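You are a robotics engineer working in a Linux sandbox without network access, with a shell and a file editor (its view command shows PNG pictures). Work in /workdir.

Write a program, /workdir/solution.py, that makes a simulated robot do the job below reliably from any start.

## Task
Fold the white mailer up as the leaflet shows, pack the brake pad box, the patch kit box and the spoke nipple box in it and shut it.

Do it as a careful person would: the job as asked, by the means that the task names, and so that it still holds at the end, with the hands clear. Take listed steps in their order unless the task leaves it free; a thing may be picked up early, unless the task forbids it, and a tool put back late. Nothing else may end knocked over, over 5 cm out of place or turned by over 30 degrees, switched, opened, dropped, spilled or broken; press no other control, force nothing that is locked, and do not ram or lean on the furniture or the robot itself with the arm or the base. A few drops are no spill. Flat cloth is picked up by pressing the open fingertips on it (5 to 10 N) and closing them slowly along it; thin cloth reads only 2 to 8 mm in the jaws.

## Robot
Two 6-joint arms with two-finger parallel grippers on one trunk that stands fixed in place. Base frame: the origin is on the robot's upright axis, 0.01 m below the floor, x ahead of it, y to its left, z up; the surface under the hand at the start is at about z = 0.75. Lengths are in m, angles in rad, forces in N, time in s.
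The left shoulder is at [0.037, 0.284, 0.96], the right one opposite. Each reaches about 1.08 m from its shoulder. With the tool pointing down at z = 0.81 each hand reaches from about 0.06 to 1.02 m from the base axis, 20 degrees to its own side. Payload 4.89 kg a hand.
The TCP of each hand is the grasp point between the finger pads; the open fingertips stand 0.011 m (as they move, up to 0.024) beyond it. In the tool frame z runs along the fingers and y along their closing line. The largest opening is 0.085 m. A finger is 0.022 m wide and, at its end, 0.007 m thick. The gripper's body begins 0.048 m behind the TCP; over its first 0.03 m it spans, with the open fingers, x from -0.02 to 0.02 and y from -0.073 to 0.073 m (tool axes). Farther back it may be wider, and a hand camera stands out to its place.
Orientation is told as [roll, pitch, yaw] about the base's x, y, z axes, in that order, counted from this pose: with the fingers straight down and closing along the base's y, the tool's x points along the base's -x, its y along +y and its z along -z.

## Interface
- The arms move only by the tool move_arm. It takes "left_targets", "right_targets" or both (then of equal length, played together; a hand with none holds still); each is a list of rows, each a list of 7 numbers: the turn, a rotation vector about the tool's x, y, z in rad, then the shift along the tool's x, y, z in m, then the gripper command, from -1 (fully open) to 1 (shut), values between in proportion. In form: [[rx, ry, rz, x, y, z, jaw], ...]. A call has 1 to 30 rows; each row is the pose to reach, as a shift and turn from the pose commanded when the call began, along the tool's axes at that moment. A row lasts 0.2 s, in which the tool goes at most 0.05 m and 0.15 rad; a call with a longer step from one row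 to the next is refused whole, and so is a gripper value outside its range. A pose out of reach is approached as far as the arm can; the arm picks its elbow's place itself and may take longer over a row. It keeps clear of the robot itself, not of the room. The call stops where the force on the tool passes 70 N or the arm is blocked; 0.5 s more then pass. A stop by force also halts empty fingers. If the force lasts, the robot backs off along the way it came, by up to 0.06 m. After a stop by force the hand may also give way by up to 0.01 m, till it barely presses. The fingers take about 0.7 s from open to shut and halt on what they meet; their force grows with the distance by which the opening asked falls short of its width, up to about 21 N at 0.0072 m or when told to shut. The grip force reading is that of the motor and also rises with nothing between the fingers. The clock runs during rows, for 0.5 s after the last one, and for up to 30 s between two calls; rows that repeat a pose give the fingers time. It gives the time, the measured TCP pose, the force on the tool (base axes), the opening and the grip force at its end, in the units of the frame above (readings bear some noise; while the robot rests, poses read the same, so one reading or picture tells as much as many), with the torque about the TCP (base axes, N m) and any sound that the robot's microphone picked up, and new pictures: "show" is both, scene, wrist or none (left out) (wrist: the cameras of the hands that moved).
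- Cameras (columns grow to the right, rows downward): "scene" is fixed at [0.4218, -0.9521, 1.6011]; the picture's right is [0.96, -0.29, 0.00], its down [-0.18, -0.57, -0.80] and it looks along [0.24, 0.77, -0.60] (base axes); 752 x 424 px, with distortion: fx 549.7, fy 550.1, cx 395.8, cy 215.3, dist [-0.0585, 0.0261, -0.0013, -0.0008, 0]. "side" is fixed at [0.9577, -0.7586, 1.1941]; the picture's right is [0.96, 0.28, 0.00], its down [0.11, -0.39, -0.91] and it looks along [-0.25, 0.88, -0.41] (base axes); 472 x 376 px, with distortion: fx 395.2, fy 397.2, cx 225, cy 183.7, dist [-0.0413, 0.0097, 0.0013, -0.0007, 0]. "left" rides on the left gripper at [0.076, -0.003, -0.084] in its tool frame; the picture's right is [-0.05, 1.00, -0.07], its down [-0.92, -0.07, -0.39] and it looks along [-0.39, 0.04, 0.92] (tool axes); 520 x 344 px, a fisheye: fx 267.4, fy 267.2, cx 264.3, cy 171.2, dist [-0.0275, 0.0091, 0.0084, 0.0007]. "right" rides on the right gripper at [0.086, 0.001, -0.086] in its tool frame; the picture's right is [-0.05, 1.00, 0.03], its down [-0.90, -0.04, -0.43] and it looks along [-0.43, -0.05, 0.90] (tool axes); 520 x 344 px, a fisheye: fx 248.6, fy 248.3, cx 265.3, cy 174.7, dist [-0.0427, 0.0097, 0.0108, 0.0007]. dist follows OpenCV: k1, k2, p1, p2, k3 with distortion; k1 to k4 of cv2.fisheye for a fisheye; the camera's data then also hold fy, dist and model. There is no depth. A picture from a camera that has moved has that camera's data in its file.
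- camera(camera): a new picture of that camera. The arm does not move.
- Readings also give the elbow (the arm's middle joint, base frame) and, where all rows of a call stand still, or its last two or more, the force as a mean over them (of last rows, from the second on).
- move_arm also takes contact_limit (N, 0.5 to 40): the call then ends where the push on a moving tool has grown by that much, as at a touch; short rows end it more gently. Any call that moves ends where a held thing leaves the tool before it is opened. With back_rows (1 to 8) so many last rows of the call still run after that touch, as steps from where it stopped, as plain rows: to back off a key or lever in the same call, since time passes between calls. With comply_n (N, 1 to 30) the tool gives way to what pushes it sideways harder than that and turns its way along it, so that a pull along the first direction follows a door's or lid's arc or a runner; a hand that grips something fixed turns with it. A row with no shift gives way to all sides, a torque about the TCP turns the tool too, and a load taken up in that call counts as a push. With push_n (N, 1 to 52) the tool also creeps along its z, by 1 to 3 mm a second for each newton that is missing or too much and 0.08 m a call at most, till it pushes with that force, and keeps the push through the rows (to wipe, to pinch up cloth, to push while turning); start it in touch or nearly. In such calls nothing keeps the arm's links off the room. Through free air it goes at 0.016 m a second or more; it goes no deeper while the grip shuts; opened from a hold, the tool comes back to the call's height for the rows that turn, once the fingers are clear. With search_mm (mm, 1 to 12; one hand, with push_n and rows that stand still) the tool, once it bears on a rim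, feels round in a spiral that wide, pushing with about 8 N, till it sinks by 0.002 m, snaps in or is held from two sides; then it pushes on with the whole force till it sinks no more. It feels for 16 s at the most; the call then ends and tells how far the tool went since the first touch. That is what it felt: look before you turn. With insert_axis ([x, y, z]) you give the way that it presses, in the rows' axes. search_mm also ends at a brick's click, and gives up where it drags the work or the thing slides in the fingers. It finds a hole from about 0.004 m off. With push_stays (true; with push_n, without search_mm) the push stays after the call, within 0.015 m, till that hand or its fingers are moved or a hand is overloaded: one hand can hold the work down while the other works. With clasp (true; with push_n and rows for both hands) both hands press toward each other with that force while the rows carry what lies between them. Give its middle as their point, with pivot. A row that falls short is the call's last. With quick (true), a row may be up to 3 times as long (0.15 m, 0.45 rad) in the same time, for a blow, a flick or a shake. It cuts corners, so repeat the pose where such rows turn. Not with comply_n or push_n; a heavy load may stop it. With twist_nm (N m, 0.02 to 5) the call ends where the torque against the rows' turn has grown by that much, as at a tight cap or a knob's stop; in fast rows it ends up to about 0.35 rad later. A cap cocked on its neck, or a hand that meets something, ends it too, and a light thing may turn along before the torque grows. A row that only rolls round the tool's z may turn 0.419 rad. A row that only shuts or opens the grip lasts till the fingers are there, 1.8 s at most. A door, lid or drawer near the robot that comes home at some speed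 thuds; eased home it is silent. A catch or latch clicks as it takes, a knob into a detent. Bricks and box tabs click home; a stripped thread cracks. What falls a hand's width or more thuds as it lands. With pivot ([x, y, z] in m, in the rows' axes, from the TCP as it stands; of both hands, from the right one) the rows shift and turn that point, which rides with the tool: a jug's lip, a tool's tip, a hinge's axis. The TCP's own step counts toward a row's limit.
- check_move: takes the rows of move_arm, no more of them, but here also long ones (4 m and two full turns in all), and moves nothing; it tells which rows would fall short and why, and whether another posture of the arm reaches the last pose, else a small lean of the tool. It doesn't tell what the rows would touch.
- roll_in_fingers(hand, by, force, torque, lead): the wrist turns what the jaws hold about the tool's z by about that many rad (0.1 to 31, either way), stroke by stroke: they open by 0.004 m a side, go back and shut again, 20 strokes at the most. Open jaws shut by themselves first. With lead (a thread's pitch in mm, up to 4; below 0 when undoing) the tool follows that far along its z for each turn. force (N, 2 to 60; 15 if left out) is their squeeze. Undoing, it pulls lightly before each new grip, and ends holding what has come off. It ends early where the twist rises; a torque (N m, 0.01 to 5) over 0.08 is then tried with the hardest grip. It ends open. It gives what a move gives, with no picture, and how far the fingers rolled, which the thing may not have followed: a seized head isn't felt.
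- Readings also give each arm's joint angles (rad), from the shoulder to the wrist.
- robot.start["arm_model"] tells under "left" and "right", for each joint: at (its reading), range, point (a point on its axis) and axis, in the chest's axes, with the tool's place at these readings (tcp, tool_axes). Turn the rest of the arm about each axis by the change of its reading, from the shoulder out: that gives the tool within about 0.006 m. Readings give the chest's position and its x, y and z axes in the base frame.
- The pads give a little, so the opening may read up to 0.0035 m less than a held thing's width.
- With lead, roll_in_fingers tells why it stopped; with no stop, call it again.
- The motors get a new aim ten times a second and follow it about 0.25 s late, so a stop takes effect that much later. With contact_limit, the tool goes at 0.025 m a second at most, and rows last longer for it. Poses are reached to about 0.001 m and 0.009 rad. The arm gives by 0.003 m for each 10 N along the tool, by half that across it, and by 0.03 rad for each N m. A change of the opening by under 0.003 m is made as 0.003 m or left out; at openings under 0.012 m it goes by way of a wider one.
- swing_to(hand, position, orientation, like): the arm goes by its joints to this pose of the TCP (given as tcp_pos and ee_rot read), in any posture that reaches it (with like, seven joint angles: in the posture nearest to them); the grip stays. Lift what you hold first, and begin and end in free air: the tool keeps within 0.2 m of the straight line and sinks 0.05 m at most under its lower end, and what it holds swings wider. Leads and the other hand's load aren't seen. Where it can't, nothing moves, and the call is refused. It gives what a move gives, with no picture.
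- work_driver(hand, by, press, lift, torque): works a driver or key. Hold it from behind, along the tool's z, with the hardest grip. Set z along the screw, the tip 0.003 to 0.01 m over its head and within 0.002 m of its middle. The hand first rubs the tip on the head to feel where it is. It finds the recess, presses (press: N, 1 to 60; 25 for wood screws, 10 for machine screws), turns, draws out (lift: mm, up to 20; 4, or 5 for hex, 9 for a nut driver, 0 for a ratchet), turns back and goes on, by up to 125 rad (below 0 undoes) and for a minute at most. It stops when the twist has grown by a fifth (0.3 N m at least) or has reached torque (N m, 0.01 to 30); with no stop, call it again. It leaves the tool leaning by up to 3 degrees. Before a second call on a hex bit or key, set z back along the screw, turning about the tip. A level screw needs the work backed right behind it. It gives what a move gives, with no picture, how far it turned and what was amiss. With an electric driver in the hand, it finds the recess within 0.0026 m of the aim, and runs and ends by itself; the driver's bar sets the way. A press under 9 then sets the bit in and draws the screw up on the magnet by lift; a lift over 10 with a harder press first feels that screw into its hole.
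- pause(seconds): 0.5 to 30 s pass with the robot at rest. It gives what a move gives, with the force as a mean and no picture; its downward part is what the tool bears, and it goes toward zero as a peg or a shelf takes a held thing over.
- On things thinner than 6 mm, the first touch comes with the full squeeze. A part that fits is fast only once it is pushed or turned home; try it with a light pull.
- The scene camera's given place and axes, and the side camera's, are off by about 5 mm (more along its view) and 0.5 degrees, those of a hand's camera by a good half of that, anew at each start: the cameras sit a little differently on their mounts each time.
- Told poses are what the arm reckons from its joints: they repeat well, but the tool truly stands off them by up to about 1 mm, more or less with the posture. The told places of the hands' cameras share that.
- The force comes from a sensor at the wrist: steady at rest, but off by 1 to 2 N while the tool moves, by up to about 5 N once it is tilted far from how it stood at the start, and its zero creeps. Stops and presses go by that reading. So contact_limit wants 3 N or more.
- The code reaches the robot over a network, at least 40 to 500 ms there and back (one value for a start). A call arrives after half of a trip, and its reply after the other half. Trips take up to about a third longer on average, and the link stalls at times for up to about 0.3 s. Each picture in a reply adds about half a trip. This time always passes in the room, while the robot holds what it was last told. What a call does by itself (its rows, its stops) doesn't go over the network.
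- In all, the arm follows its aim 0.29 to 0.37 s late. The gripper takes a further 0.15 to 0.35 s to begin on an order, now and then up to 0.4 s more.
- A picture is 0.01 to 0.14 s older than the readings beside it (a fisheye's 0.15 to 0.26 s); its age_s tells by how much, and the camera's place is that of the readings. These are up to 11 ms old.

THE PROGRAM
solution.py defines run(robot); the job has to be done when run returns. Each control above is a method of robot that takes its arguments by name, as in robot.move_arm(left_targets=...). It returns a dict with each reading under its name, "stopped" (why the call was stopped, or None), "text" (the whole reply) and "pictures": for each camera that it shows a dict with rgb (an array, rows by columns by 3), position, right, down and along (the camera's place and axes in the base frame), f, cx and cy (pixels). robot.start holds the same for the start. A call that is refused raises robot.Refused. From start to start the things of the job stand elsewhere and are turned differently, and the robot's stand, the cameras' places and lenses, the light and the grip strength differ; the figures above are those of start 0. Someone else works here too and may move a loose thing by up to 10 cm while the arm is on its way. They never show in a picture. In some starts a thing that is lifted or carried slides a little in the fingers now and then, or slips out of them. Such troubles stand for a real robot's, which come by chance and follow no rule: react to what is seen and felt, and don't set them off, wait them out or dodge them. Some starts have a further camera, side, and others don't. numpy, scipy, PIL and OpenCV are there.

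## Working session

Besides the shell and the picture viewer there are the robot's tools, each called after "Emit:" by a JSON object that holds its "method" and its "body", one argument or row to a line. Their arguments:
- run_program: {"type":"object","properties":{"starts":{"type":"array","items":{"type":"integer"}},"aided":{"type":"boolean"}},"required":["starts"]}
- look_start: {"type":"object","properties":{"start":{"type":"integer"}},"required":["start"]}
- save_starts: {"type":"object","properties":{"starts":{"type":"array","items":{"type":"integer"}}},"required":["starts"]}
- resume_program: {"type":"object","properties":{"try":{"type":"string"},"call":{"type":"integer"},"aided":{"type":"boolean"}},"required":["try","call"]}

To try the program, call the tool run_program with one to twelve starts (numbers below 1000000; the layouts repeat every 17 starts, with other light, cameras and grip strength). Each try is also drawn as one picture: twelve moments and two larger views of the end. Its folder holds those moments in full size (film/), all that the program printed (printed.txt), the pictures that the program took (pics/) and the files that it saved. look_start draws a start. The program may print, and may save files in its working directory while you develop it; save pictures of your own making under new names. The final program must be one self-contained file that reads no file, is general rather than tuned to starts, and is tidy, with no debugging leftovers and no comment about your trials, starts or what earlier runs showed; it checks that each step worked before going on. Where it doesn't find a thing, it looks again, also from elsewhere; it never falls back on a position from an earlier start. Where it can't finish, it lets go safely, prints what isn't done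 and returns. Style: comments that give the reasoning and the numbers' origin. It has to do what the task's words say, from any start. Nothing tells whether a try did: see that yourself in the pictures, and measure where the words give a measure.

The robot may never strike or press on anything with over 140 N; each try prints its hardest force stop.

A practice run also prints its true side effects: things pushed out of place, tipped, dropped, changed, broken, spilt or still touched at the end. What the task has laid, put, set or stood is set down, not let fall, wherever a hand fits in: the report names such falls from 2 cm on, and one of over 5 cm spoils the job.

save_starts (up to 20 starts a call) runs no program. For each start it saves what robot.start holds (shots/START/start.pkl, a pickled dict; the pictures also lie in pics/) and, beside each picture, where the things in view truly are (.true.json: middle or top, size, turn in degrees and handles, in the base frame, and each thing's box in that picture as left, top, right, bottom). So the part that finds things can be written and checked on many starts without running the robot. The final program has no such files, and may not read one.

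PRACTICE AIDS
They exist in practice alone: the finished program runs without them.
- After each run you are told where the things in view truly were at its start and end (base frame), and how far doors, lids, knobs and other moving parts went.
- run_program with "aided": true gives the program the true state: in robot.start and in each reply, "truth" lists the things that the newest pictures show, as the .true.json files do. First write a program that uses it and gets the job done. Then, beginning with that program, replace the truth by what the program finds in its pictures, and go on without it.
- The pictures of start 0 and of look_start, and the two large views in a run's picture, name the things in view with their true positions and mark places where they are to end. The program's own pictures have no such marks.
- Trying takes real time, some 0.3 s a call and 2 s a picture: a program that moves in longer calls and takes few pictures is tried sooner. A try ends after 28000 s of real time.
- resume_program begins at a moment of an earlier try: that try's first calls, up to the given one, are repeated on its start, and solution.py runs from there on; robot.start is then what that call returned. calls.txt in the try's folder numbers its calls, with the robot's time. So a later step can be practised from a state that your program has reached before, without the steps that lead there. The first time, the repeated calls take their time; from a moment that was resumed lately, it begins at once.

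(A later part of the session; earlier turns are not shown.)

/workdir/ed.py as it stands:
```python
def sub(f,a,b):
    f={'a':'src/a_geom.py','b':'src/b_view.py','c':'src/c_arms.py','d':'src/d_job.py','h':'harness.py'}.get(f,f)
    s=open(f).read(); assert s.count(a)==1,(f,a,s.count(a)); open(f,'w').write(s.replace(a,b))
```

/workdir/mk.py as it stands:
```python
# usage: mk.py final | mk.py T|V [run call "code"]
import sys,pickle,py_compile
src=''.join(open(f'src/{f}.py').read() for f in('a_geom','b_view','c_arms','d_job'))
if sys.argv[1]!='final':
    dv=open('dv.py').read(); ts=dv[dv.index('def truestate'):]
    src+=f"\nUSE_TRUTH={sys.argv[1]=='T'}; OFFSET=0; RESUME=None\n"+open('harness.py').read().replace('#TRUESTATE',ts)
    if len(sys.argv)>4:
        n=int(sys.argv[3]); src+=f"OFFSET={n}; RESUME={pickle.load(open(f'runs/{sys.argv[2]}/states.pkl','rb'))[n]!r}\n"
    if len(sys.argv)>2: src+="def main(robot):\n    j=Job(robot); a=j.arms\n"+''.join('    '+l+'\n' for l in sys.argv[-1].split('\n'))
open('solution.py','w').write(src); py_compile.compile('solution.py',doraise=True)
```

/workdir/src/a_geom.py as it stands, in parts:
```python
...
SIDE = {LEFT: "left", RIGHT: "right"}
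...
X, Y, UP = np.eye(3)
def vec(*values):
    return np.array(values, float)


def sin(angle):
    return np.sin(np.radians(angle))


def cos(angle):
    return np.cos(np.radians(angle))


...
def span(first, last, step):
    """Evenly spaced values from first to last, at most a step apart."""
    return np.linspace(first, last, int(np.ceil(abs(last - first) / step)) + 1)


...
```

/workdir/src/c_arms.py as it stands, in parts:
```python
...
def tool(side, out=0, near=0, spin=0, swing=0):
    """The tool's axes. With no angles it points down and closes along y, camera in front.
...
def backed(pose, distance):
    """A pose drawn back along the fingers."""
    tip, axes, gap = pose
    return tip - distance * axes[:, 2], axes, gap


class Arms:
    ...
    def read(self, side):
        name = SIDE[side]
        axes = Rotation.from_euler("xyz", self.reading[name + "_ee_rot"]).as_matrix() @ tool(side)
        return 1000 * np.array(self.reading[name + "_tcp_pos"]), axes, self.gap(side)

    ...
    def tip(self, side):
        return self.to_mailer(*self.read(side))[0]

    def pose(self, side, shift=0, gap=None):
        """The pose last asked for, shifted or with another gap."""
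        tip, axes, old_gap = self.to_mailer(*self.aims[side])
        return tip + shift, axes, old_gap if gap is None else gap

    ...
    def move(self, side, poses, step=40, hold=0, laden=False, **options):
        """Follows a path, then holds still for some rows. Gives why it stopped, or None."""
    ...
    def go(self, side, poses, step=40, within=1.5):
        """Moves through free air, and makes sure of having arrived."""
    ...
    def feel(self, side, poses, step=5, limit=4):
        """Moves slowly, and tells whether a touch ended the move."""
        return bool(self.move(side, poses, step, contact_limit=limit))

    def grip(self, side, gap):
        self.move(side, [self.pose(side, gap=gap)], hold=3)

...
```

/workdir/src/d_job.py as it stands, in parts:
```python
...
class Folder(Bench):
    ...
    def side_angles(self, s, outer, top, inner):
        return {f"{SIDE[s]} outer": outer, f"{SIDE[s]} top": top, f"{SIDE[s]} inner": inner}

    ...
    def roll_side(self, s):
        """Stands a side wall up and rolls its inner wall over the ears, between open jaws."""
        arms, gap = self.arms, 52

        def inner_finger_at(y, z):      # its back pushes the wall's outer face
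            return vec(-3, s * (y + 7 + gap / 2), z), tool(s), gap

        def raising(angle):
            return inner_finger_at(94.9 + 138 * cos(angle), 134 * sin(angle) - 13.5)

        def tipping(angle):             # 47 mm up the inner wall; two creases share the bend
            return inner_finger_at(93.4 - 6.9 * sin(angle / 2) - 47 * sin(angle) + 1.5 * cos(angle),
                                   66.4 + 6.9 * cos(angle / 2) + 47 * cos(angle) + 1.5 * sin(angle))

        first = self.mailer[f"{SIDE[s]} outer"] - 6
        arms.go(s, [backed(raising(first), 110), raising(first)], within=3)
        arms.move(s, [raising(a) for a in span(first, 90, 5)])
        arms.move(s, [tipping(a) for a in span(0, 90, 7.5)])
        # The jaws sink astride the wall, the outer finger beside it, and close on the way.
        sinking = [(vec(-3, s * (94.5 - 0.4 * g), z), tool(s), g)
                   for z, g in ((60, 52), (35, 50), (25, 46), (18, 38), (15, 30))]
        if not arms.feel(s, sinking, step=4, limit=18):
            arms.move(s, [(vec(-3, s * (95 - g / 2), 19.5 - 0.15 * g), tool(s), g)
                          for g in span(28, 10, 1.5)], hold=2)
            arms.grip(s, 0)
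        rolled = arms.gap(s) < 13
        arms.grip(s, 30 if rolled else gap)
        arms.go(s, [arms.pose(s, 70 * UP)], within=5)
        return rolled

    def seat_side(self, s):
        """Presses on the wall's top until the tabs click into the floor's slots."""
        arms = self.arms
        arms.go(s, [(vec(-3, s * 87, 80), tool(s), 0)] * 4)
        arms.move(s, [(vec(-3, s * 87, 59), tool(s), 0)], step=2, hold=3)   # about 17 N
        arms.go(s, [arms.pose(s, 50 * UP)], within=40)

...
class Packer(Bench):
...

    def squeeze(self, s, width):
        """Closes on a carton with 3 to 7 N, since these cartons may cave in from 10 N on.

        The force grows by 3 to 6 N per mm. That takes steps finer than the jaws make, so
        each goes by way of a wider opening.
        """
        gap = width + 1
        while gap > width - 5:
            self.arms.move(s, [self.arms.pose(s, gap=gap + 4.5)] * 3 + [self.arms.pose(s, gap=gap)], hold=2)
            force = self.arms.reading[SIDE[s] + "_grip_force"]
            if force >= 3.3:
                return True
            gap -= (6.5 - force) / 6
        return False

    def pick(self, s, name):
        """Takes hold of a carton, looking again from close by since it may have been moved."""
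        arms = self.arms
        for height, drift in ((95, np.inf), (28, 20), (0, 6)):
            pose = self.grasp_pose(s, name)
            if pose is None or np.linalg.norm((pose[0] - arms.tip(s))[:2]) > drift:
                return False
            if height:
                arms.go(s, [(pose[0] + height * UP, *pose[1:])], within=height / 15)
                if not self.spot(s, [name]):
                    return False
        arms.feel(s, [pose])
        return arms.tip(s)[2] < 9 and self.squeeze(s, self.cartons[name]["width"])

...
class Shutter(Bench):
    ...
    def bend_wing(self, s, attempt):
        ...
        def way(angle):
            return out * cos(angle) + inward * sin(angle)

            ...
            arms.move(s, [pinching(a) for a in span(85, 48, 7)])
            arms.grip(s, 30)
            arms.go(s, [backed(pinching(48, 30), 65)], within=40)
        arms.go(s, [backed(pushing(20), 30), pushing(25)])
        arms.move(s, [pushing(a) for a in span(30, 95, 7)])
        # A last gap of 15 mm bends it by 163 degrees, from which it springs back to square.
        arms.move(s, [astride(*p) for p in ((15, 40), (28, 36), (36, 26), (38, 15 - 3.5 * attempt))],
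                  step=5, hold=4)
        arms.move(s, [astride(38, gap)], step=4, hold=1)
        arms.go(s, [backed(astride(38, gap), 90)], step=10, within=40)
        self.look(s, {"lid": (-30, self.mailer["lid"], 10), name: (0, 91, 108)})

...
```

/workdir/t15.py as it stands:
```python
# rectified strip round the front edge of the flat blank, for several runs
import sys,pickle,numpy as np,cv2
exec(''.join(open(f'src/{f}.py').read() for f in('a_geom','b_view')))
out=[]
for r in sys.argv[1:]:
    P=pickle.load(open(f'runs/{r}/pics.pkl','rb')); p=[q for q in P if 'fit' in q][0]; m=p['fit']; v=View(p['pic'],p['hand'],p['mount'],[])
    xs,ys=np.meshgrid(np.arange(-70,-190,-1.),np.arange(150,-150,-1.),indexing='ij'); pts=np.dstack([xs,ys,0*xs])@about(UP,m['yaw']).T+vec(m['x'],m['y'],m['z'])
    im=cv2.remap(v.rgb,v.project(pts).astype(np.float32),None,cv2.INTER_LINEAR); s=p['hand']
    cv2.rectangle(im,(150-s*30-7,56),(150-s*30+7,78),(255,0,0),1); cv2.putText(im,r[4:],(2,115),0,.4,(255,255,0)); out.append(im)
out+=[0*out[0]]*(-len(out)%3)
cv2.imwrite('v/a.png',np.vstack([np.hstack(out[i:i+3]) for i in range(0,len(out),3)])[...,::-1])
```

View /workdir/v/a.png

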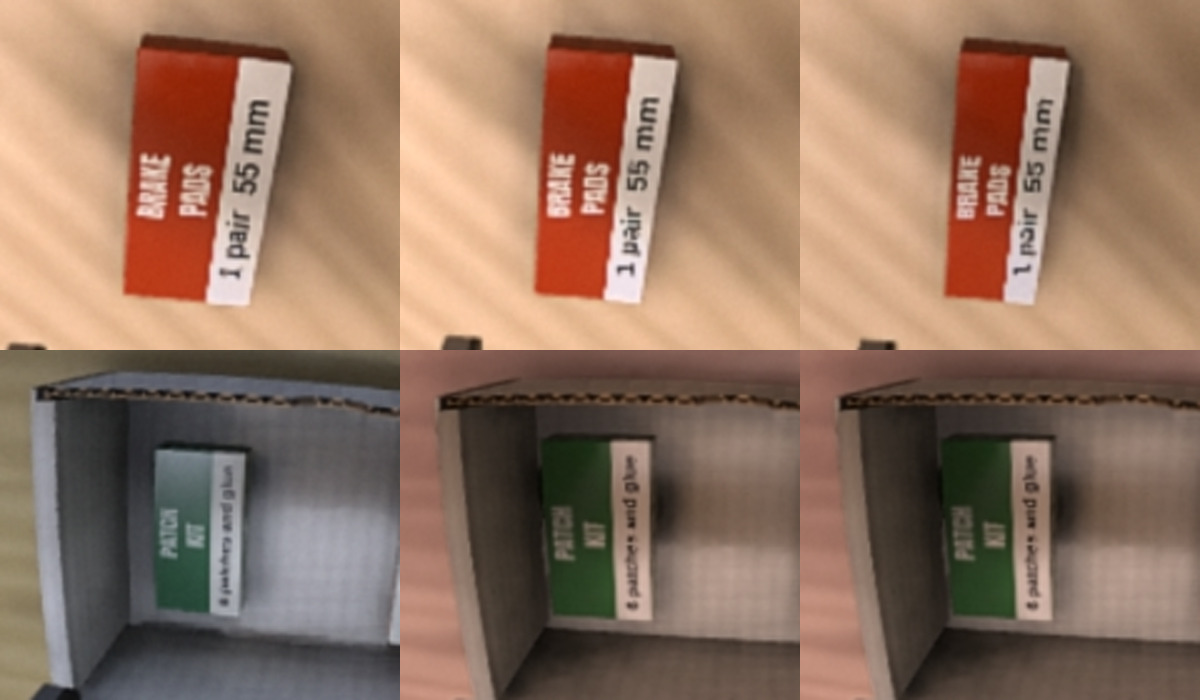

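```bash
cd /workdir && python3 t15.py 036_start0 036_start4 036_start6 036_start7 036_start9 036_start10 036_start12 036_start13 032_start14
```

```text
(no output)
```

View /workdir/v/a.png

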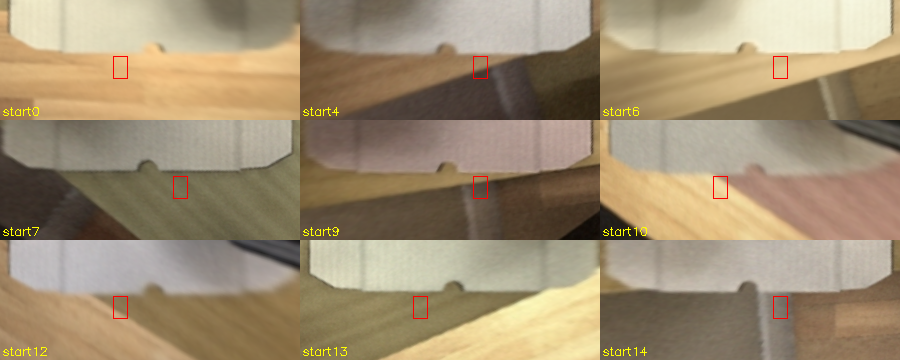

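```bash
cd /workdir && cat ed.py && cat > /tmp/e1.py <<'EOF'
import sys; sys.path.insert(0,'/workdir')
from ed import sub
s=open('src/d_job.py').read()
old=s[s.index('    def squeeze(self, s, width):'):s.index('    def pick(self, s, name):')]
sub('d',old,'''    def squeeze(self, s, width):
        """Closes on a carton with 2 to 5 N, which carries its weight of 1 N several times over.

        Jaws that are asked for 1 mm less than its width drive on hard enough to crush it.
        So they creep up on it, by way of a wider opening since they make no step under 3 mm.
        """
        for gap in span(width + 2.25, width - 3.5, 0.25):
            self.arms.move(s, [self.arms.pose(s, gap=gap + 4.5)] * 3 + [self.arms.pose(s, gap=gap)], hold=2)
            if self.arms.reading[SIDE[s] + "_grip_force"] >= 2.2:
                return True
        return False

''')
old=s[s.index('        first = self.mailer[f"{SIDE[s]} outer"] - 6'):s.index('    def seat_side')]
sub('d',old,'''        def cradling(angle):            # the outer finger just under the outer wall's top
            return vec(-3, s * (56 + 65 * cos(angle)), 65 * sin(angle) - 3), tool(s), 78

        def astride(z, gap, lean=0):    # the upper end of the outer pad lies against the wall
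            return vec(-3, s * (95 + 35 * sin(lean) - gap / 2), z), tool(s, out=-lean), gap

        outer, top, inner = (self.mailer[name] for name in self.side_angles(s, 0, 0, 0))
        if top + inner < 45:
            path = [raising(a) for a in span(outer - 6, 90, 5)] + [tipping(a) for a in span(0, 90, 7.5)]
        else:                           # bent over already, so it fits between the jaws
            path = [cradling(a) for a in span(outer - 8, 90, 5)]
        arms.go(s, [backed(path[0], 110), path[0]], within=3)
        arms.move(s, path, hold=2)
        # The jaws sink astride the wall and close on the way. They lean inward, so that the
        # inner finger lifts the wall as it comes: its tabs would jam on the floor otherwise.
        sinking = [astride(*p) for p in ((60, 52, 6), (35, 50, 7), (25, 46, 7), (18, 38, 7), (15, 32, 7))]
        if not arms.feel(s, sinking, step=4, limit=18):
            arms.move(s, [astride(19.5 - 0.14 * g, g, min(7, 0.6 * (g - 10))) for g in span(31, 10, 1.5)], hold=2)
            arms.grip(s, 0)
        rolled = arms.gap(s) < 13
        if rolled:
            arms.grip(s, 30)
        else:                           # out the way it came, or the wall's edge catches on a pad
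            arms.move(s, [pose for pose in sinking[::-1] if pose[0][2] > arms.tip(s)[2] - 6], step=4)
        arms.go(s, [arms.pose(s, 70 * UP)], within=5)
        return rolled

''')
sub('d','''        arms.move(s, [astride(38, gap)], step=4, hold=1)
        arms.go(s, [backed(astride(38, gap), 90)], step=10, within=40)
''','''        # The jaws open wider than the wing is long, or it wedges between them like a barb.
        arms.move(s, [astride(38, 72)], step=4, hold=1)
        arms.go(s, [backed(arms.pose(s), 90)], step=10, within=40)
''')
EOF
python3 /tmp/e1.py && python3 mk.py T 036_start9 166 "j.close_side(1); j.let_go(-1,35); j.look(-1); j.hold_front(1); j.look(-1,{'front': (84, 90, 96), **j.leaning()}); j.close_side(-1)"
```

```text
def sub(f,a,b):
    f={'a':'src/a_geom.py','b':'src/b_view.py','c':'src/c_arms.py','d':'src/d_job.py','h':'harness.py'}.get(f,f)
    s=open(f).read(); assert s.count(a)==1,(f,a,s.count(a)); open(f,'w').write(s.replace(a,b))
```

Emit:
{"method": "resume_program", "body": {
  "try": "036_start9",
  "call": 166,
  "aided": true
}}

```text
start 9: the program ran to its end; ended at 610 s after 71 calls; force stops 0; side effects: mailer front is still touched; picture: runs/044_start9/film.png
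truly, at the start (base frame, m): white mailer middle [0.372, -0.033, 0.742], turned -94.0 degrees; brake pad box middle [0.349, 0.379, 0.749], turned 102.0 degrees; white mailer inside top [0.376, -0.033, 0.744], turned -94.0 degrees; patch kit box middle [0.448, -0.253, 0.749], turned -88.0 degrees; spoke nipple box middle [0.556, -0.275, 0.749], turned -67.0 degrees; white mailer left lid wing middle [0.556, 0.059, 0.742], turned to 0.0 degrees (shut 90.0, open 0.0); white mailer left back ear middle [0.468, 0.075, 0.742], turned to 0.0 degrees (shut 90.0, open 0.0); white mailer left inner wall middle [0.387, 0.164, 0.742], turned to 0.0 degrees (shut 90.0, open 0.0); white mailer left wall top middle [0.385, 0.129, 0.742], turned to 0.0 degrees (shut 90.0, open 0.0); orange t-shirt middle [0.665, -0.503, 0.771], its own corners (two of the hem, then the upper outer ends) [[0.586, -0.488, 0.743], [0.656, -0.532, 0.746], [0.659, -0.589, 0.742], [0.603, -0.418, 0.742]], the middle of its top edge [0.765, -0.52, 0.75], 18% lying open; white mailer left outer wall middle [0.382, 0.093, 0.742], turned to -0.0 degrees (shut 90.0, open 0.0); white mailer right lid wing middle [0.54, -0.152, 0.742], turned to 0.0 degrees (shut 90.0, open 0.0); mailer leaflet middle [0.816, 0.109, 0.874], turned -100.0 degrees; white mailer lid middle [0.548, -0.047, 0.742], turned to -0.0 degrees (shut 90.0, open 0.0); white mailer back wall middle [0.461, -0.04, 0.742], turned to -0.0 degrees (shut 90.0, open 0.0); white mailer right back ear middle [0.45, -0.154, 0.742], turned to 0.0 degrees (shut 90.0, open 0.0)
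truly, at the end (base frame, m): white mailer middle [0.521, 0.045, 0.764], turned -90.0 degrees; brake pad box middle [0.349, 0.379, 0.749], turned 102.0 degrees; white mailer inside top [0.525, 0.045, 0.766], turned -90.0 degrees; patch kit box middle [0.467, -0.253, 0.749], turned -116.0 degrees; spoke nipple box middle [0.556, -0.275, 0.749], turned -67.0 degrees; white mailer front wall middle [0.463, 0.048, 0.798], turned to 86.5 degrees (shut 90.0, open 0.0); white mailer left front ear middle [0.489, 0.137, 0.792], turned to 89.5 degrees (shut 90.0, open 0.0); white mailer left inner wall middle [0.523, 0.133, 0.793], turned to 99.6 degrees (shut 90.0, open 0.0); white mailer left wall top middle [0.523, 0.139, 0.824], turned to 79.7 degrees (shut 90.0, open 0.0); white mailer left outer wall middle [0.523, 0.14, 0.791], turned to 89.6 degrees (shut 90.0, open 0.0); white mailer left back ear middle [0.555, 0.137, 0.789], turned to 89.5 degrees (shut 90.0, open 0.0); white mailer back wall middle [0.579, 0.046, 0.795], turned to 88.5 degrees (shut 90.0, open 0.0); white mailer right front ear middle [0.488, -0.043, 0.804], turned to 89.5 degrees (shut 90.0, open 0.0); white mailer right inner wall middle [0.521, -0.039, 0.805], turned to 105.3 degrees (shut 90.0, open 0.0); white mailer right wall top middle [0.522, -0.041, 0.836], turned to 73.8 degrees (shut 90.0, open 0.0); white mailer right outer wall middle [0.521, -0.046, 0.803], turned to 89.8 degrees (shut 90.0, open 0.0)
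truly, parts that move: white mailer left lid wing turns from 90 (shut) to 0 (open) degrees: 0 at the start, 0 to 1.1 on the way, 1.1 at the end; white mailer left back ear turns from 90 (shut) to 0 (open) degrees: 0 at the start, -32.4 to 155.8 on the way, 89.5 at the end; white mailer left inner wall turns from 90 (shut) to 0 (open) degrees: 0 at the start, 0 to 110.7 on the way, 99.6 at the end; white mailer left wall top turns from 90 (shut) to 0 (open) degrees: 0 at the start, -0.2 to 98.8 on the way, 79.7 at the end; white mailer left outer wall turns from 90 (shut) to 0 (open) degrees: -0 at the start, -0.4 to 90.4 on the way, 89.6 at the end; white mailer right lid wing turns from 90 (shut) to 0 (open) degrees: 0 at the start, -0.2 to 5.1 on the way, 0.1 at the end; white mailer lid turns from 90 (shut) to 0 (open) degrees: -0 at the start, -57.8 to 12.9 on the way, -6.5 at the end; white mailer back wall turns from 90 (shut) to 0 (open) degrees: -0 at the start, -0 to 91.2 on the way, 88.5 at the end
```

```bash
cd /workdir && r=$(ls runs | tail -1); echo $r; W=170 ./lg $r | grep -v "push:\|hold_front\|let_go"; cat runs/$r/printed.txt
```

```text
044_start9
[167] roll_side:1015 l[-4.1 245. 57.2] F[0. -0.4 1. ] g52.4/0 F=89 B=87 Lid=-4 lfE=94 lO=37 lT=3 rfE=91 rbE=87 rO=39 rT=3 
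[168] roll_side:1016 l[-2.9 74.6 74. ] F[0.6 0.2 2.3] g52.4/0 lbE=90 lO=90 lT=74 lI=12 
[169] roll_side:1020 l[-2.3 78.5 27.7] F[0.3 -0.4 -0.3] g40.0/1 lfE=92 lT=99 lI=48 TOUCH
[170] roll_side:1027 l[-3. 72.8 60.1] F[-0.1 -0.2 -0.6] g52.0/1 lO=87 lT=78 lI=32 
[171] roll_side:1028 l[-3.4 71.9 130.3] F[-0.1 -0.6 -0.5] g52.0/0 lbE=86 lT=55 lI=23 
[172] park:642 l[-42.4 199.6 190.6] F[0. -0.2 2.7] g85.2/0 B=85 
 LOOK 173 roll:1052 1s q0.33 lO=51 lT=35 lI=44 B=85 Lid=-5 d[-0.1 -0.8 0.1] ERR[-0.7 0.1 -0.3] lfE:96/91 lI:44/23 rO:41/38 rT:6/3 VISIONFAIL
[174] roll_side:1015 l[-4.2 104.5 41.2] F[0.4 0.4 1.3] g78.4/0 lO=46 lT=62 lI=25 
[175] roll_side:1016 l[-2.5 56.1 62.3] F[-0.4 1.5 1.5] g78.4/1 lbE=90 lO=90 lT=55 lI=23 
[176] roll_side:1020 l[-2.6 74. 56.6] F[-0.7 0.5 1. ] g63.2/56 lbE=88 lO=82 lT=11 lI=85 TOUCH
[177] roll_side:1027 l[-3. 71.1 60.7] F[1.4 1. -2.9] g63.2/57 lO=84 lT=7 white=[0 1 5]0/1 
[178] roll_side:1028 l[-3.8 70.5 132. ] F[-3. -1.3 -29.8] g63.2/56 F=92 lO=65 lT=2 white=[3 11 40]0/22 
[179] park:642 l[-40.3 198.4 194.2] F[0.1 0.3 2.5] g85.2/0 F=88 lO=40 lT=21 lI=37 white=[3 17 31]1/18 
 LOOK 180 roll:1052 2s NONE VISIONFAIL
[181] roll_side:1015 l[-1.2 106.5 42.4] F[-3.2 -10.3 30.4] g77.2/0 lbE=83 lO=52 lT=43 lI=76 rO=37 white=[-2 -4 3]0/0 
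[182] roll_side:1015 l[-0.8 109.9 36. ] F[-0.7 -12. 39.9] g75.1/0 lO=50 lT=49 lI=70 
[183] roll_side:1015 l[-1.4 111.5 32.6] F[3.6 -11.2 43. ] g74.4/0 lO=48 lT=52 lI=67 
[184] roll_side:1016 l[-7.3 61.5 44.3] F[1.3 2.2 6.6] g79.6/0 F=90 B=91 lfE=94 lbE=148 lO=81 lT=43 white=[-4 -9 3]-1/0 
[185] roll_side:1020 l[-4.4 83.1 14. ] F[1.1 -1.8 0.6] g32.0/0 B=88 lfE=89 lbE=89 lO=89 lT=79 lI=89 white=[-3 -7 4]-1/1 
[186] roll_side:1021 l[-5. 87.4 15.7] F[-1.1 -8.1 -0.7] g10.4/4 lT=69 lI=111 white=[-3 -3 6]0/1 
[187] roll_side:1022 l[-5.2 87.3 15.7] F[-0.8 -10. 0.7] g9.2/62 lT=71 
[188] roll_side:1025 l[-4.2 89.9 16.6] F[0. 0. 0.4] g29.6/0 lI=108 white=[-3 -8 4]-1/1 
[189] roll_side:1028 l[-3.9 89.8 86.4] F[-0.5 0.3 0.6] g29.6/0 Lid=-6 
[190] seat_side:1034 l[-2.9 86.6 80.3] F[0.1 0.1 1.1] g0.0/50 
[191] seat_side:1035 l[-3.6 87.1 68.2] F[-6.5 0.5 24.1] g0.0/50 lT=80 lI=99 click, click 
[192] seat_side:1036 l[-3.2 86.9 108.8] F[0.1 -0. 0.6] g0.0/50 
 LOOK 194 roll:1052 1s q0.36 lO=90 lT=87 lI=87 B=87 Lid=-5 d[-2.8 -9.7 -1.5] ERR[-0.3 -1.9 -0.5] lT:87/80 lI:87/99 VISIONFAIL
 LOOK 198 main:1483 0s q0.38 d[-0.6 -0.3 0.1] ERR[-0.5 -0.5 -0.1] 
 LOOK 204 main:1483 1s q0.41 F=86 B=88 Lid=-7 d[0.9 1.4 0.3] ERR[0.2 0.2 0.1] F:86/90 lbE:86/90
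[205] roll_side:1015 r[-3.9 -246.4 55.5] F[0.3 0.2 0.5] g52.4/0 
[206] roll_side:1016 r[-3. -74.4 72.9] F[-0.4 -0.3 1.9] g52.4/0 rbE=90 rO=90 rT=74 rI=12 
[207] roll_side:1020 r[-2.8 -77.8 29.4] F[1.7 -2.8 -0.1] g40.0/2 rT=99 rI=46 white=[0 1 3]-0/0 TOUCH
[208] roll_side:1027 r[-2.8 -72.1 60.1] F[0.1 -0.5 -0.7] g50.8/0 rO=88 rT=78 rI=31 
[209] roll_side:1028 r[-3.3 -72.2 130.3] F[0.4 0.4 -0.3] g50.8/0 rT=55 rI=22 
 LOOK 211 roll:1052 2s q0.33 rO=51 rT=36 rI=42 B=87 Lid=-5 d[-1. -0.4 -0. ] ERR[-0.8 -0.8 0.2] F:87/90 lbE:86/90 rI:42/22 VISIONFAIL
[212] roll_side:1015 r[-3.5 -103.2 41.9] F[0.3 0.3 0.3] g78.4/0 rbE=87 rO=46 rT=62 rI=24 
[213] roll_side:1016 r[-2.7 -56.1 61.8] F[-0.5 -1.9 0.3] g78.4/1 rbE=90 rO=90 rT=55 rI=22 
[214] roll_side:1020 r[-2.9 -73.5 56.7] F[0.2 -1.5 2.2] g63.2/57 rO=82 rT=12 rI=83 TOUCH
[215] roll_side:1027 r[-2.9 -71.9 61.3] F[1.8 -0.4 -3.8] g63.2/57 rT=8 white=[0 -1 5]0/1 
[216] roll_side:1028 r[-3.3 -71.5 131.9] F[0.8 1.8 -31.2] g63.2/56 rbE=87 rO=64 rT=4 white=[3 -10 40]-1/22 
[217] park:642 r[-37.5 -199.1 195.3] F[-0.4 -0.3 1.4] g85.2/0 rT=22 rI=37 white=[4 -14 34]-1/18 
 LOOK 218 roll:1052 2s NONE VISIONFAIL
[219] roll_side:1015 r[-2.9 -104.2 44.8] F[1.1 -5.6 8.3] g79.6/5 F=88 rO=33 rT=80 rI=44 white=[0 -7 22]-1/12 
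[220] roll_side:1016 r[-2.2 -57.1 62.6] F[4. -9.1 6.8] g79.2/11 rbE=89 rO=80 rT=25 rI=51 white=[0 -4 21]-1/11 
[221] roll_side:1020 r[-2.8 -80.6 26.2] F[-1.3 -5.3 12.8] g75.7/25 rO=73 rT=13 rI=82 white=[-1 8 3]0/1 
[222] roll_side:1021 r[-3.2 -88.7 26.3] F[1.7 -1.8 2.5] g75.7/22 F=90 rbE=87 rO=58 rI=91 white=[-3 9 5]0/2 
[223] roll_side:1022 r[-4.1 -89.5 25.8] F[1. -3.7 0.5] g75.1/33 rT=10 rI=93 
[224] roll_side:1027 r[-3.9 -70.6 57.9] F[-0.8 -0.3 -14.8] g71.2/29 rbE=89 rO=81 rT=-3 rI=76 white=[-1 2 17]0/7 
[225] roll_side:1028 r[-1.1 -69.5 148.2] F[0.7 -0.6 -1.1] g50.8/0 rbE=87 rO=66 rT=12 rI=44 white=[2 -8 41]-1/23 
[226] roll_side:1028 r[-2.8 -73.4 128. ] F[1.2 -1.1 17.4] g52.0/7 F=88 rO=64 rT=67 rI=5 white=[0 -11 32]-3/19 
[227] park:642 r[-39.1 -201.1 181.1] F[-0.3 0.1 1.3] g85.2/0 rO=40 rT=12 rI=22 white=[3 -8 38]-1/22 
 LOOK 228 roll:1052 2s NONE VISIONFAIL
[229] roll_side:1015 r[-3.3 -242.3 61.9] F[0.1 0.2 1.1] g52.0/0 
[230] roll_side:1016 r[-3.1 -74.8 78.7] F[-2.6 -2.8 12.7] g55.3/8 rbE=89 rO=89 rT=91 rI=40 white=[0 -9 33]0/19 
[231] roll_side:1020 r[-1.6 -81.2 25.8] F[1.5 -0.4 20.1] g48.4/37 F=83 rT=74 rI=97 white=[-1 3 13]0/7 
[232] roll_side:1021 r[-2.4 -84.6 26.8] F[-0.1 17.9 12.1] g45.6/27 rT=72 rI=109 white=[-1 -3 16]-1/6 
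[233] roll_side:1022 r[-2.4 -84.5 26.8] F[-1.2 18.3 13.1] g46.8/38 
[234] roll_side:1027 r[-3.2 -72.8 60.4] F[0.3 -0.4 -0.7] g51.6/0 F=86 rT=74 rI=105 white=[1 3 24]1/4 
[235] roll_side:1028 r[-3.7 -73.1 130.3] F[0.4 0.3 -0.4] g51.6/0 
 LOOK 237 roll:1052 2s NONE VISIONFAIL
```

```bash
cd /workdir && wc -l src/*.py && cat src/a_geom.py && cat mk.py
```

```text
  139 src/a_geom.py
  279 src/b_view.py
  176 src/c_arms.py
  787 src/d_job.py
 1381 total
import re
from itertools import product

import cv2
import numpy as np
from scipy.spatial.transform import Rotation

LEFT, RIGHT = 1, -1             # a side is also the sign of its y
BACK, FRONT = 1, -1             # an end is also the sign of its x
SIDE = {LEFT: "left", RIGHT: "right"}
END = {BACK: "back", FRONT: "front"}
X, Y, UP = np.eye(3)


def vec(*values):
    return np.array(values, float)


def sin(angle):
    return np.sin(np.radians(angle))


def cos(angle):
    return np.cos(np.radians(angle))


def about(axis, angle):
    """The matrix that turns by this angle about a unit axis."""
    return cv2.Rodrigues(np.radians(angle) * np.asarray(axis, float))[0]


def span(first, last, step):
    """Evenly spaced values from first to last, at most a step apart."""
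    return np.linspace(first, last, int(np.ceil(abs(last - first) / step)) + 1)


# ---------------------------------------------------------------- shapes

class Slab:
    """A convex outline with a thickness, and points along its edges."""

    def __init__(self, outline, thickness, step):
        corners = np.array([(x, y, 0) for x, y in outline], float)
        points, tangents = [], []
        normals, limits = [UP, -UP], [thickness / 2] * 2
        for a, b in zip(corners, np.roll(corners, -1, axis=0)):
            length = np.linalg.norm(b - a)
            count = int(round(length / step))
            for i, face in product(range(count), (1, -1)):
                points.append(a + (b - a) * (i + 0.5) / count + face * thickness / 2 * UP)
                tangents.append((b - a) / length)
            normal = np.cross(b - a, UP) / length
            normals.append(normal * np.sign(normal @ (a - corners.mean(0))))
            limits.append(normals[-1] @ a)
        self.points, self.tangents = np.array(points), np.array(tangents)
        # The solid is a shade smaller than its edges, so it can't hide those that face us.
        self.normals, self.limits = np.array(normals), np.array(limits) - thickness / 50

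    def hides(self, eye, points):
        """Which of the points lie behind the slab, all in the slab's own frame."""
        rate = (points - eye) @ self.normals.T + 1e-12
        crossing = (self.limits - self.normals @ eye) / rate
        enters = np.where(rate < 0, crossing, 0).max(1)
        leaves = np.where(rate > 0, crossing, 1).min(1)
        return enters < leaves


def blank_panels():
    """The blank as {name: (parent, point of the crease, way out from it, slab)}.

    The sizes are those of the die cut, measured in rectified pictures. The origin is the
    floor's middle, x runs toward the lid, and creases lie halfway through the 3 mm board.
    """
    def rectangle(x0, x1, y0, y1):
        return [(x0, y0), (x1, y0), (x1, y1), (x0, y1)]

    flap_half = [(230.9, 77), (270, 77), (284, 71), (290, 57)]
    rows = [("floor", None, 0, X, rectangle(-56.3, 56.3, -93.4, 93.4)),
            ("front", "floor", 56.3, -X, rectangle(-121, -56.3, -90, 90)),
            ("back", "floor", 56.3, X, rectangle(56.3, 121.4, -90, 90)),
            ("lid", "back", 121.4, X, rectangle(121.4, 230.9, -82.1, 82.1)),
            ("flap", "lid", 230.9, X, flap_half + [(x, -y) for x, y in flap_half[::-1]])]
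    ear = [(60, 90), (60, 142), (103, 142), (117.5, 118), (118.8, 90)]
    wing = [(123.8, 82.1), (126, 92), (131.5, 104), (140.5, 116), (154, 128), (170, 138),
            (205, 138), (224, 82.1)]
    for s, side in SIDE.items():
        for name, parent, crease, outline in (
                ("front ear", "front", 90, [(-x, y) for x, y in ear]),
                ("back ear", "back", 90, ear),
                ("wing", "lid", 82.1, wing),
                ("outer", "floor", 93.4, rectangle(-58, 58, 93.4, 158.3)),
                ("top", side + " outer", 158.3, rectangle(-53.5, 53.5, 158.3, 165.1)),
                ("inner", side + " top", 165.1,
                 [(-53.5, 165.1), (53.5, 165.1), (51, 227.8), (-51, 227.8)])):
            rows.append((f"{side} {name}", parent, crease, s * Y,
                         [(x, s * y) for x, y in outline]))
    return {name: (parent, crease * out, out, Slab(outline, 3, 8))
            for name, parent, crease, out, outline in rows}


PANELS = blank_panels()
CUBE = Slab([(-0.5, -0.5), (0.5, -0.5), (0.5, 0.5), (-0.5, 0.5)], 1, 0.1)


def mailer_parts(state):
    """The mailer as {name: (slab, axes, origin)} in the base frame.

    The state holds x, y and yaw of the floor, z of the table, and for each other panel
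    the angle by which it is folded against its parent.
    """
    parts = {}
    for name, (parent, crease, out, slab) in PANELS.items():
        if parent is None:
            axes, origin = about(UP, state["yaw"]), vec(state["x"], state["y"], state["z"] + 1.5)
        else:
            _, base_axes, base_origin = parts[parent]
            axes = base_axes @ about((out[1], -out[0], 0), state[name])
            origin = base_origin + (base_axes - axes) @ crease
        parts[name] = slab, axes, origin
    return parts


def telling(parts):
    """Which edge points show as true edges: a crease that lies flat is only a soft band."""
    marks = {name: np.ones(len(slab.points), bool) for name, (slab, _, _) in parts.items()}
    for name, (parent, crease, out, _) in PANELS.items():
        if name in parts and parent in parts and parts[name][1][:, 2] @ parts[parent][1][:, 2] > 0.9:
            for panel in (name, parent):
                marks[panel] &= np.abs((parts[panel][0].points - crease) @ out) > 0.1
    return np.hstack(list(marks.values()))


def edges_of(parts):
    """Points on the parts' edges, and for each a second one 1 mm along its edge."""
    points = np.vstack([slab.points @ axes.T + origin for slab, axes, origin in parts.values()])
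    ways = np.vstack([slab.tangents @ axes.T for slab, axes, _ in parts.values()])
    return points, points + ways / np.linalg.norm(ways, axis=1, keepdims=True)


# usage: mk.py final | mk.py T|V [run call "code"]
import sys,pickle,py_compile
src=''.join(open(f'src/{f}.py').read() for f in('a_geom','b_view','c_arms','d_job'))
if sys.argv[1]!='final':
    dv=open('dv.py').read(); ts=dv[dv.index('def truestate'):]
    src+=f"\nUSE_TRUTH={sys.argv[1]=='T'}; OFFSET=0; RESUME=None\n"+open('harness.py').read().replace('#TRUESTATE',ts)
    if len(sys.argv)>4:
        n=int(sys.argv[3]); src+=f"OFFSET={n}; RESUME={pickle.load(open(f'runs/{sys.argv[2]}/states.pkl','rb'))[n]!r}\n"
    if len(sys.argv)>2: src+="def main(robot):\n    j=Job(robot); a=j.arms\n"+''.join('    '+l+'\n' for l in sys.argv[-1].split('\n'))
open('solution.py','w').write(src); py_compile.compile('solution.py',doraise=True)
```

```bash
cd /workdir && cat src/c_arms.py
```

```text
# ---------------------------------------------------------------- moving

class GiveUp(Exception):
    """The job can't be carried on."""


def tool(side, out=0, near=0, spin=0, swing=0):
    """The tool's axes. With no angles it points down and closes along y, camera in front.

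    spin rolls the camera toward the hand's own side (at 90 the jaws close along x), out
    leans the wrist to that side, near leans it to the front, swing turns all that about z.
    """
    return (about(UP, side * swing) @ about(Y, -near) @ about(X, -side * out)
            @ about(UP, -side * spin) @ np.diag([-1.0, 1, -1]))


def tip_length(gap):
    """How far the fingertips stand beyond the TCP: they swing on links of 57 mm."""
    return np.sqrt(57.15 ** 2 - (gap / 2 - 5) ** 2) - 32.9


def hand_boxes(gap):
    """Boxes round a hand, as two opposite corners in the tool's axes from the fingertips.
    The last two are its camera and its wrist."""
    # Half the size along x; y from and to; the height over the tips from and to.
    finger = [(12, gap / 2 - 1, gap / 2 + 9, 0, 40), (15, gap / 2 - 1, gap / 2 + 20, 38, 50),
              (20, gap / 3, gap / 2 + 30, 48, 66), (21, 0, 66 + gap / 10, 66, 100)]
    boxes = [((-x, f * y0, -z0), (x, f * y1, -z1)) for x, y0, y1, z0, z1 in finger for f in (1, -1)]
    return np.array(boxes + [((-56, -45, -100), (105, 45, -150)), ((-60, -60, -150), (60, 60, -330))])


def touches(pose, points):
    """Whether a hand at this pose would touch any of the points."""
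    tip, axes, gap = pose
    local = (points - tip) @ axes
    return any(((local > box.min(0)) & (local < box.max(0))).all(1).any() for box in hand_boxes(gap))


def backed(pose, distance):
    """A pose drawn back along the fingers."""
    tip, axes, gap = pose
    return tip - distance * axes[:, 2], axes, gap


class Arms:
    """Both arms. A pose is (point between the fingertips, tool axes, gap of the jaws),
    given in the mailer's frame."""

    def __init__(self, robot):
        self.robot, self.reading = robot, robot.start
        self.origin, self.frame = np.zeros(3), np.eye(3)
        self.heard = ""
        self.aims = {s: self.read(s) for s in SIDE}     # TCP, axes and gap, in the base frame

    def read(self, side):
        name = SIDE[side]
        axes = Rotation.from_euler("xyz", self.reading[name + "_ee_rot"]).as_matrix() @ tool(side)
        return 1000 * np.array(self.reading[name + "_tcp_pos"]), axes, self.gap(side)

    def gap(self, side):
        return 1000 * self.reading[SIDE[side] + "_finger_gap"]

    def force(self, side):
        return self.frame.T @ self.reading[SIDE[side] + "_contact_force"]

    def to_mailer(self, tcp, axes, gap):
        tip = tcp + tip_length(gap) * axes[:, 2]
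        return self.frame.T @ (tip - self.origin), self.frame.T @ axes, gap

    def to_base(self, tip, axes, gap):
        axes = self.frame @ axes
        return self.origin + self.frame @ tip - tip_length(gap) * axes[:, 2], axes, gap

    def tip(self, side):
        return self.to_mailer(*self.read(side))[0]

    def pose(self, side, shift=0, gap=None):
        """The pose last asked for, shifted or with another gap."""
        tip, axes, old_gap = self.to_mailer(*self.aims[side])
        return tip + shift, axes, old_gap if gap is None else gap

    def anchor(self, *sides):
        """Rows are relative, so reckoning on from the measured pose takes out the arm's error."""
        for side in sides:
            self.aims[side] = (*self.read(side)[:2], self.aims[side][2])

    def rows(self, side, poses, step):
        """A path cut into rows of at most step mm and 7.5 degrees, inside a row's limits."""
        rows, (tip, axes, gap) = [], self.pose(side)
        for next_tip, next_axes, next_gap in poses:
            turn = Rotation.from_matrix(axes.T @ next_axes).as_rotvec(degrees=True)
            count = max(np.linalg.norm(next_tip - tip) / step, np.linalg.norm(turn) / 7.5, 1)
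            for k in np.linspace(0, 1, int(np.ceil(count)) + 1)[1:]:
                rows.append(self.to_base(tip + k * (next_tip - tip), axes @ about(turn, k),
                                         gap + k * (next_gap - gap)))
            tip, axes, gap = next_tip, next_axes, next_gap
        return rows

    def targets(self, side, rows):
        """Rows as the robot takes them: turns and shifts from the pose last asked for."""
        start, start_axes, _ = self.aims[side]
        table = [[*Rotation.from_matrix(start_axes.T @ axes).as_rotvec(),
                  *start_axes.T @ (tcp - start) / 1000, np.clip(1 - gap / 42.5, -1, 1)]
                 for tcp, axes, gap in rows]
        return {SIDE[side] + "_targets": np.array(table).tolist()}

    def reaches(self, side, poses):
        rows = [self.to_base(*pose) for pose in poses]
        return "fall short" not in self.robot.check_move(**self.targets(side, rows))["text"]

    def move(self, side, poses, step=40, hold=0, laden=False, **options):
        """Follows a path, then holds still for some rows. Gives why it stopped, or None."""
        rows = self.rows(side, poses, step)
        rows += rows[-1:] * hold
        while rows:
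            batch = rows[:30]
            self.reading = self.robot.move_arm(**self.targets(side, batch), **options)
            self.heard += str(self.reading.get("heard") or "")
            stopped = self.reading["stopped"]
            row = re.search(r"stopped in row (\d+)", self.reading["text"])
            done = min(int(row[1]), len(batch)) if row else len(batch)
            self.aims[side] = batch[done - 1]
            if stopped:
                self.anchor(*SIDE)
            elif "push_n" in options or self.shortfall(side) > 12:
                self.anchor(side)
            if stopped and (laden or "left the tool" not in self.reading["text"]):
                return stopped
            rows = rows[done:]
            if stopped and rows:    # card that springs off a finger reads as a lost load: go on
                rows = self.rows(side, [self.to_mailer(*rows[0])], step) + rows[1:]
        return None

    def shortfall(self, side):
        """How far the tool is from its aim, beyond the 0.5 mm per N that arm and pads give."""
        distance = np.linalg.norm(self.read(side)[0] - self.aims[side][0])
        return distance - 0.5 * np.linalg.norm(self.force(side))

    def go(self, side, poses, step=40, within=1.5):
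        """Moves through free air, and makes sure of having arrived."""
        for _ in range(3):
            if self.move(side, poses, step, hold=1):
                raise GiveUp(f"the {SIDE[side]} arm met something on its way")
            self.anchor(side)
            miss, poses = np.linalg.norm(self.pose(side)[0] - poses[-1][0]), poses[-1:]
            if miss < within:
                return
        if miss > within + 8:
            raise GiveUp(f"the {SIDE[side]} arm doesn't reach")

    def feel(self, side, poses, step=5, limit=4):
        """Moves slowly, and tells whether a touch ended the move."""
        return bool(self.move(side, poses, step, contact_limit=limit))

    def grip(self, side, gap):
        self.move(side, [self.pose(side, gap=gap)], hold=3)

    def press(self, side, force):
        """Presses straight down, and goes on pressing while the other hand works."""
        down = (self.aims[side][1].T @ -UP).tolist()
        self.move(side, [self.pose(side)], hold=4, push_n=force, push_stays=True, insert_axis=down)

    def wait(self, seconds):
        self.reading = self.robot.pause(seconds=seconds)

    def blocks(self, viewer):
        """Blocks round the parts of the hands that a hand's camera can see, as point clouds."""
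        clouds = []
        for side in SIDE:
            tcp, axes, gap = self.read(side)
            for box in hand_boxes(gap)[:-2 if side == viewer else None]:
                grid = np.array(list(product(*np.linspace(*box, 3).T)))
                clouds.append(tcp + (grid + tip_length(gap) * UP) @ axes.T)
        return clouds
```

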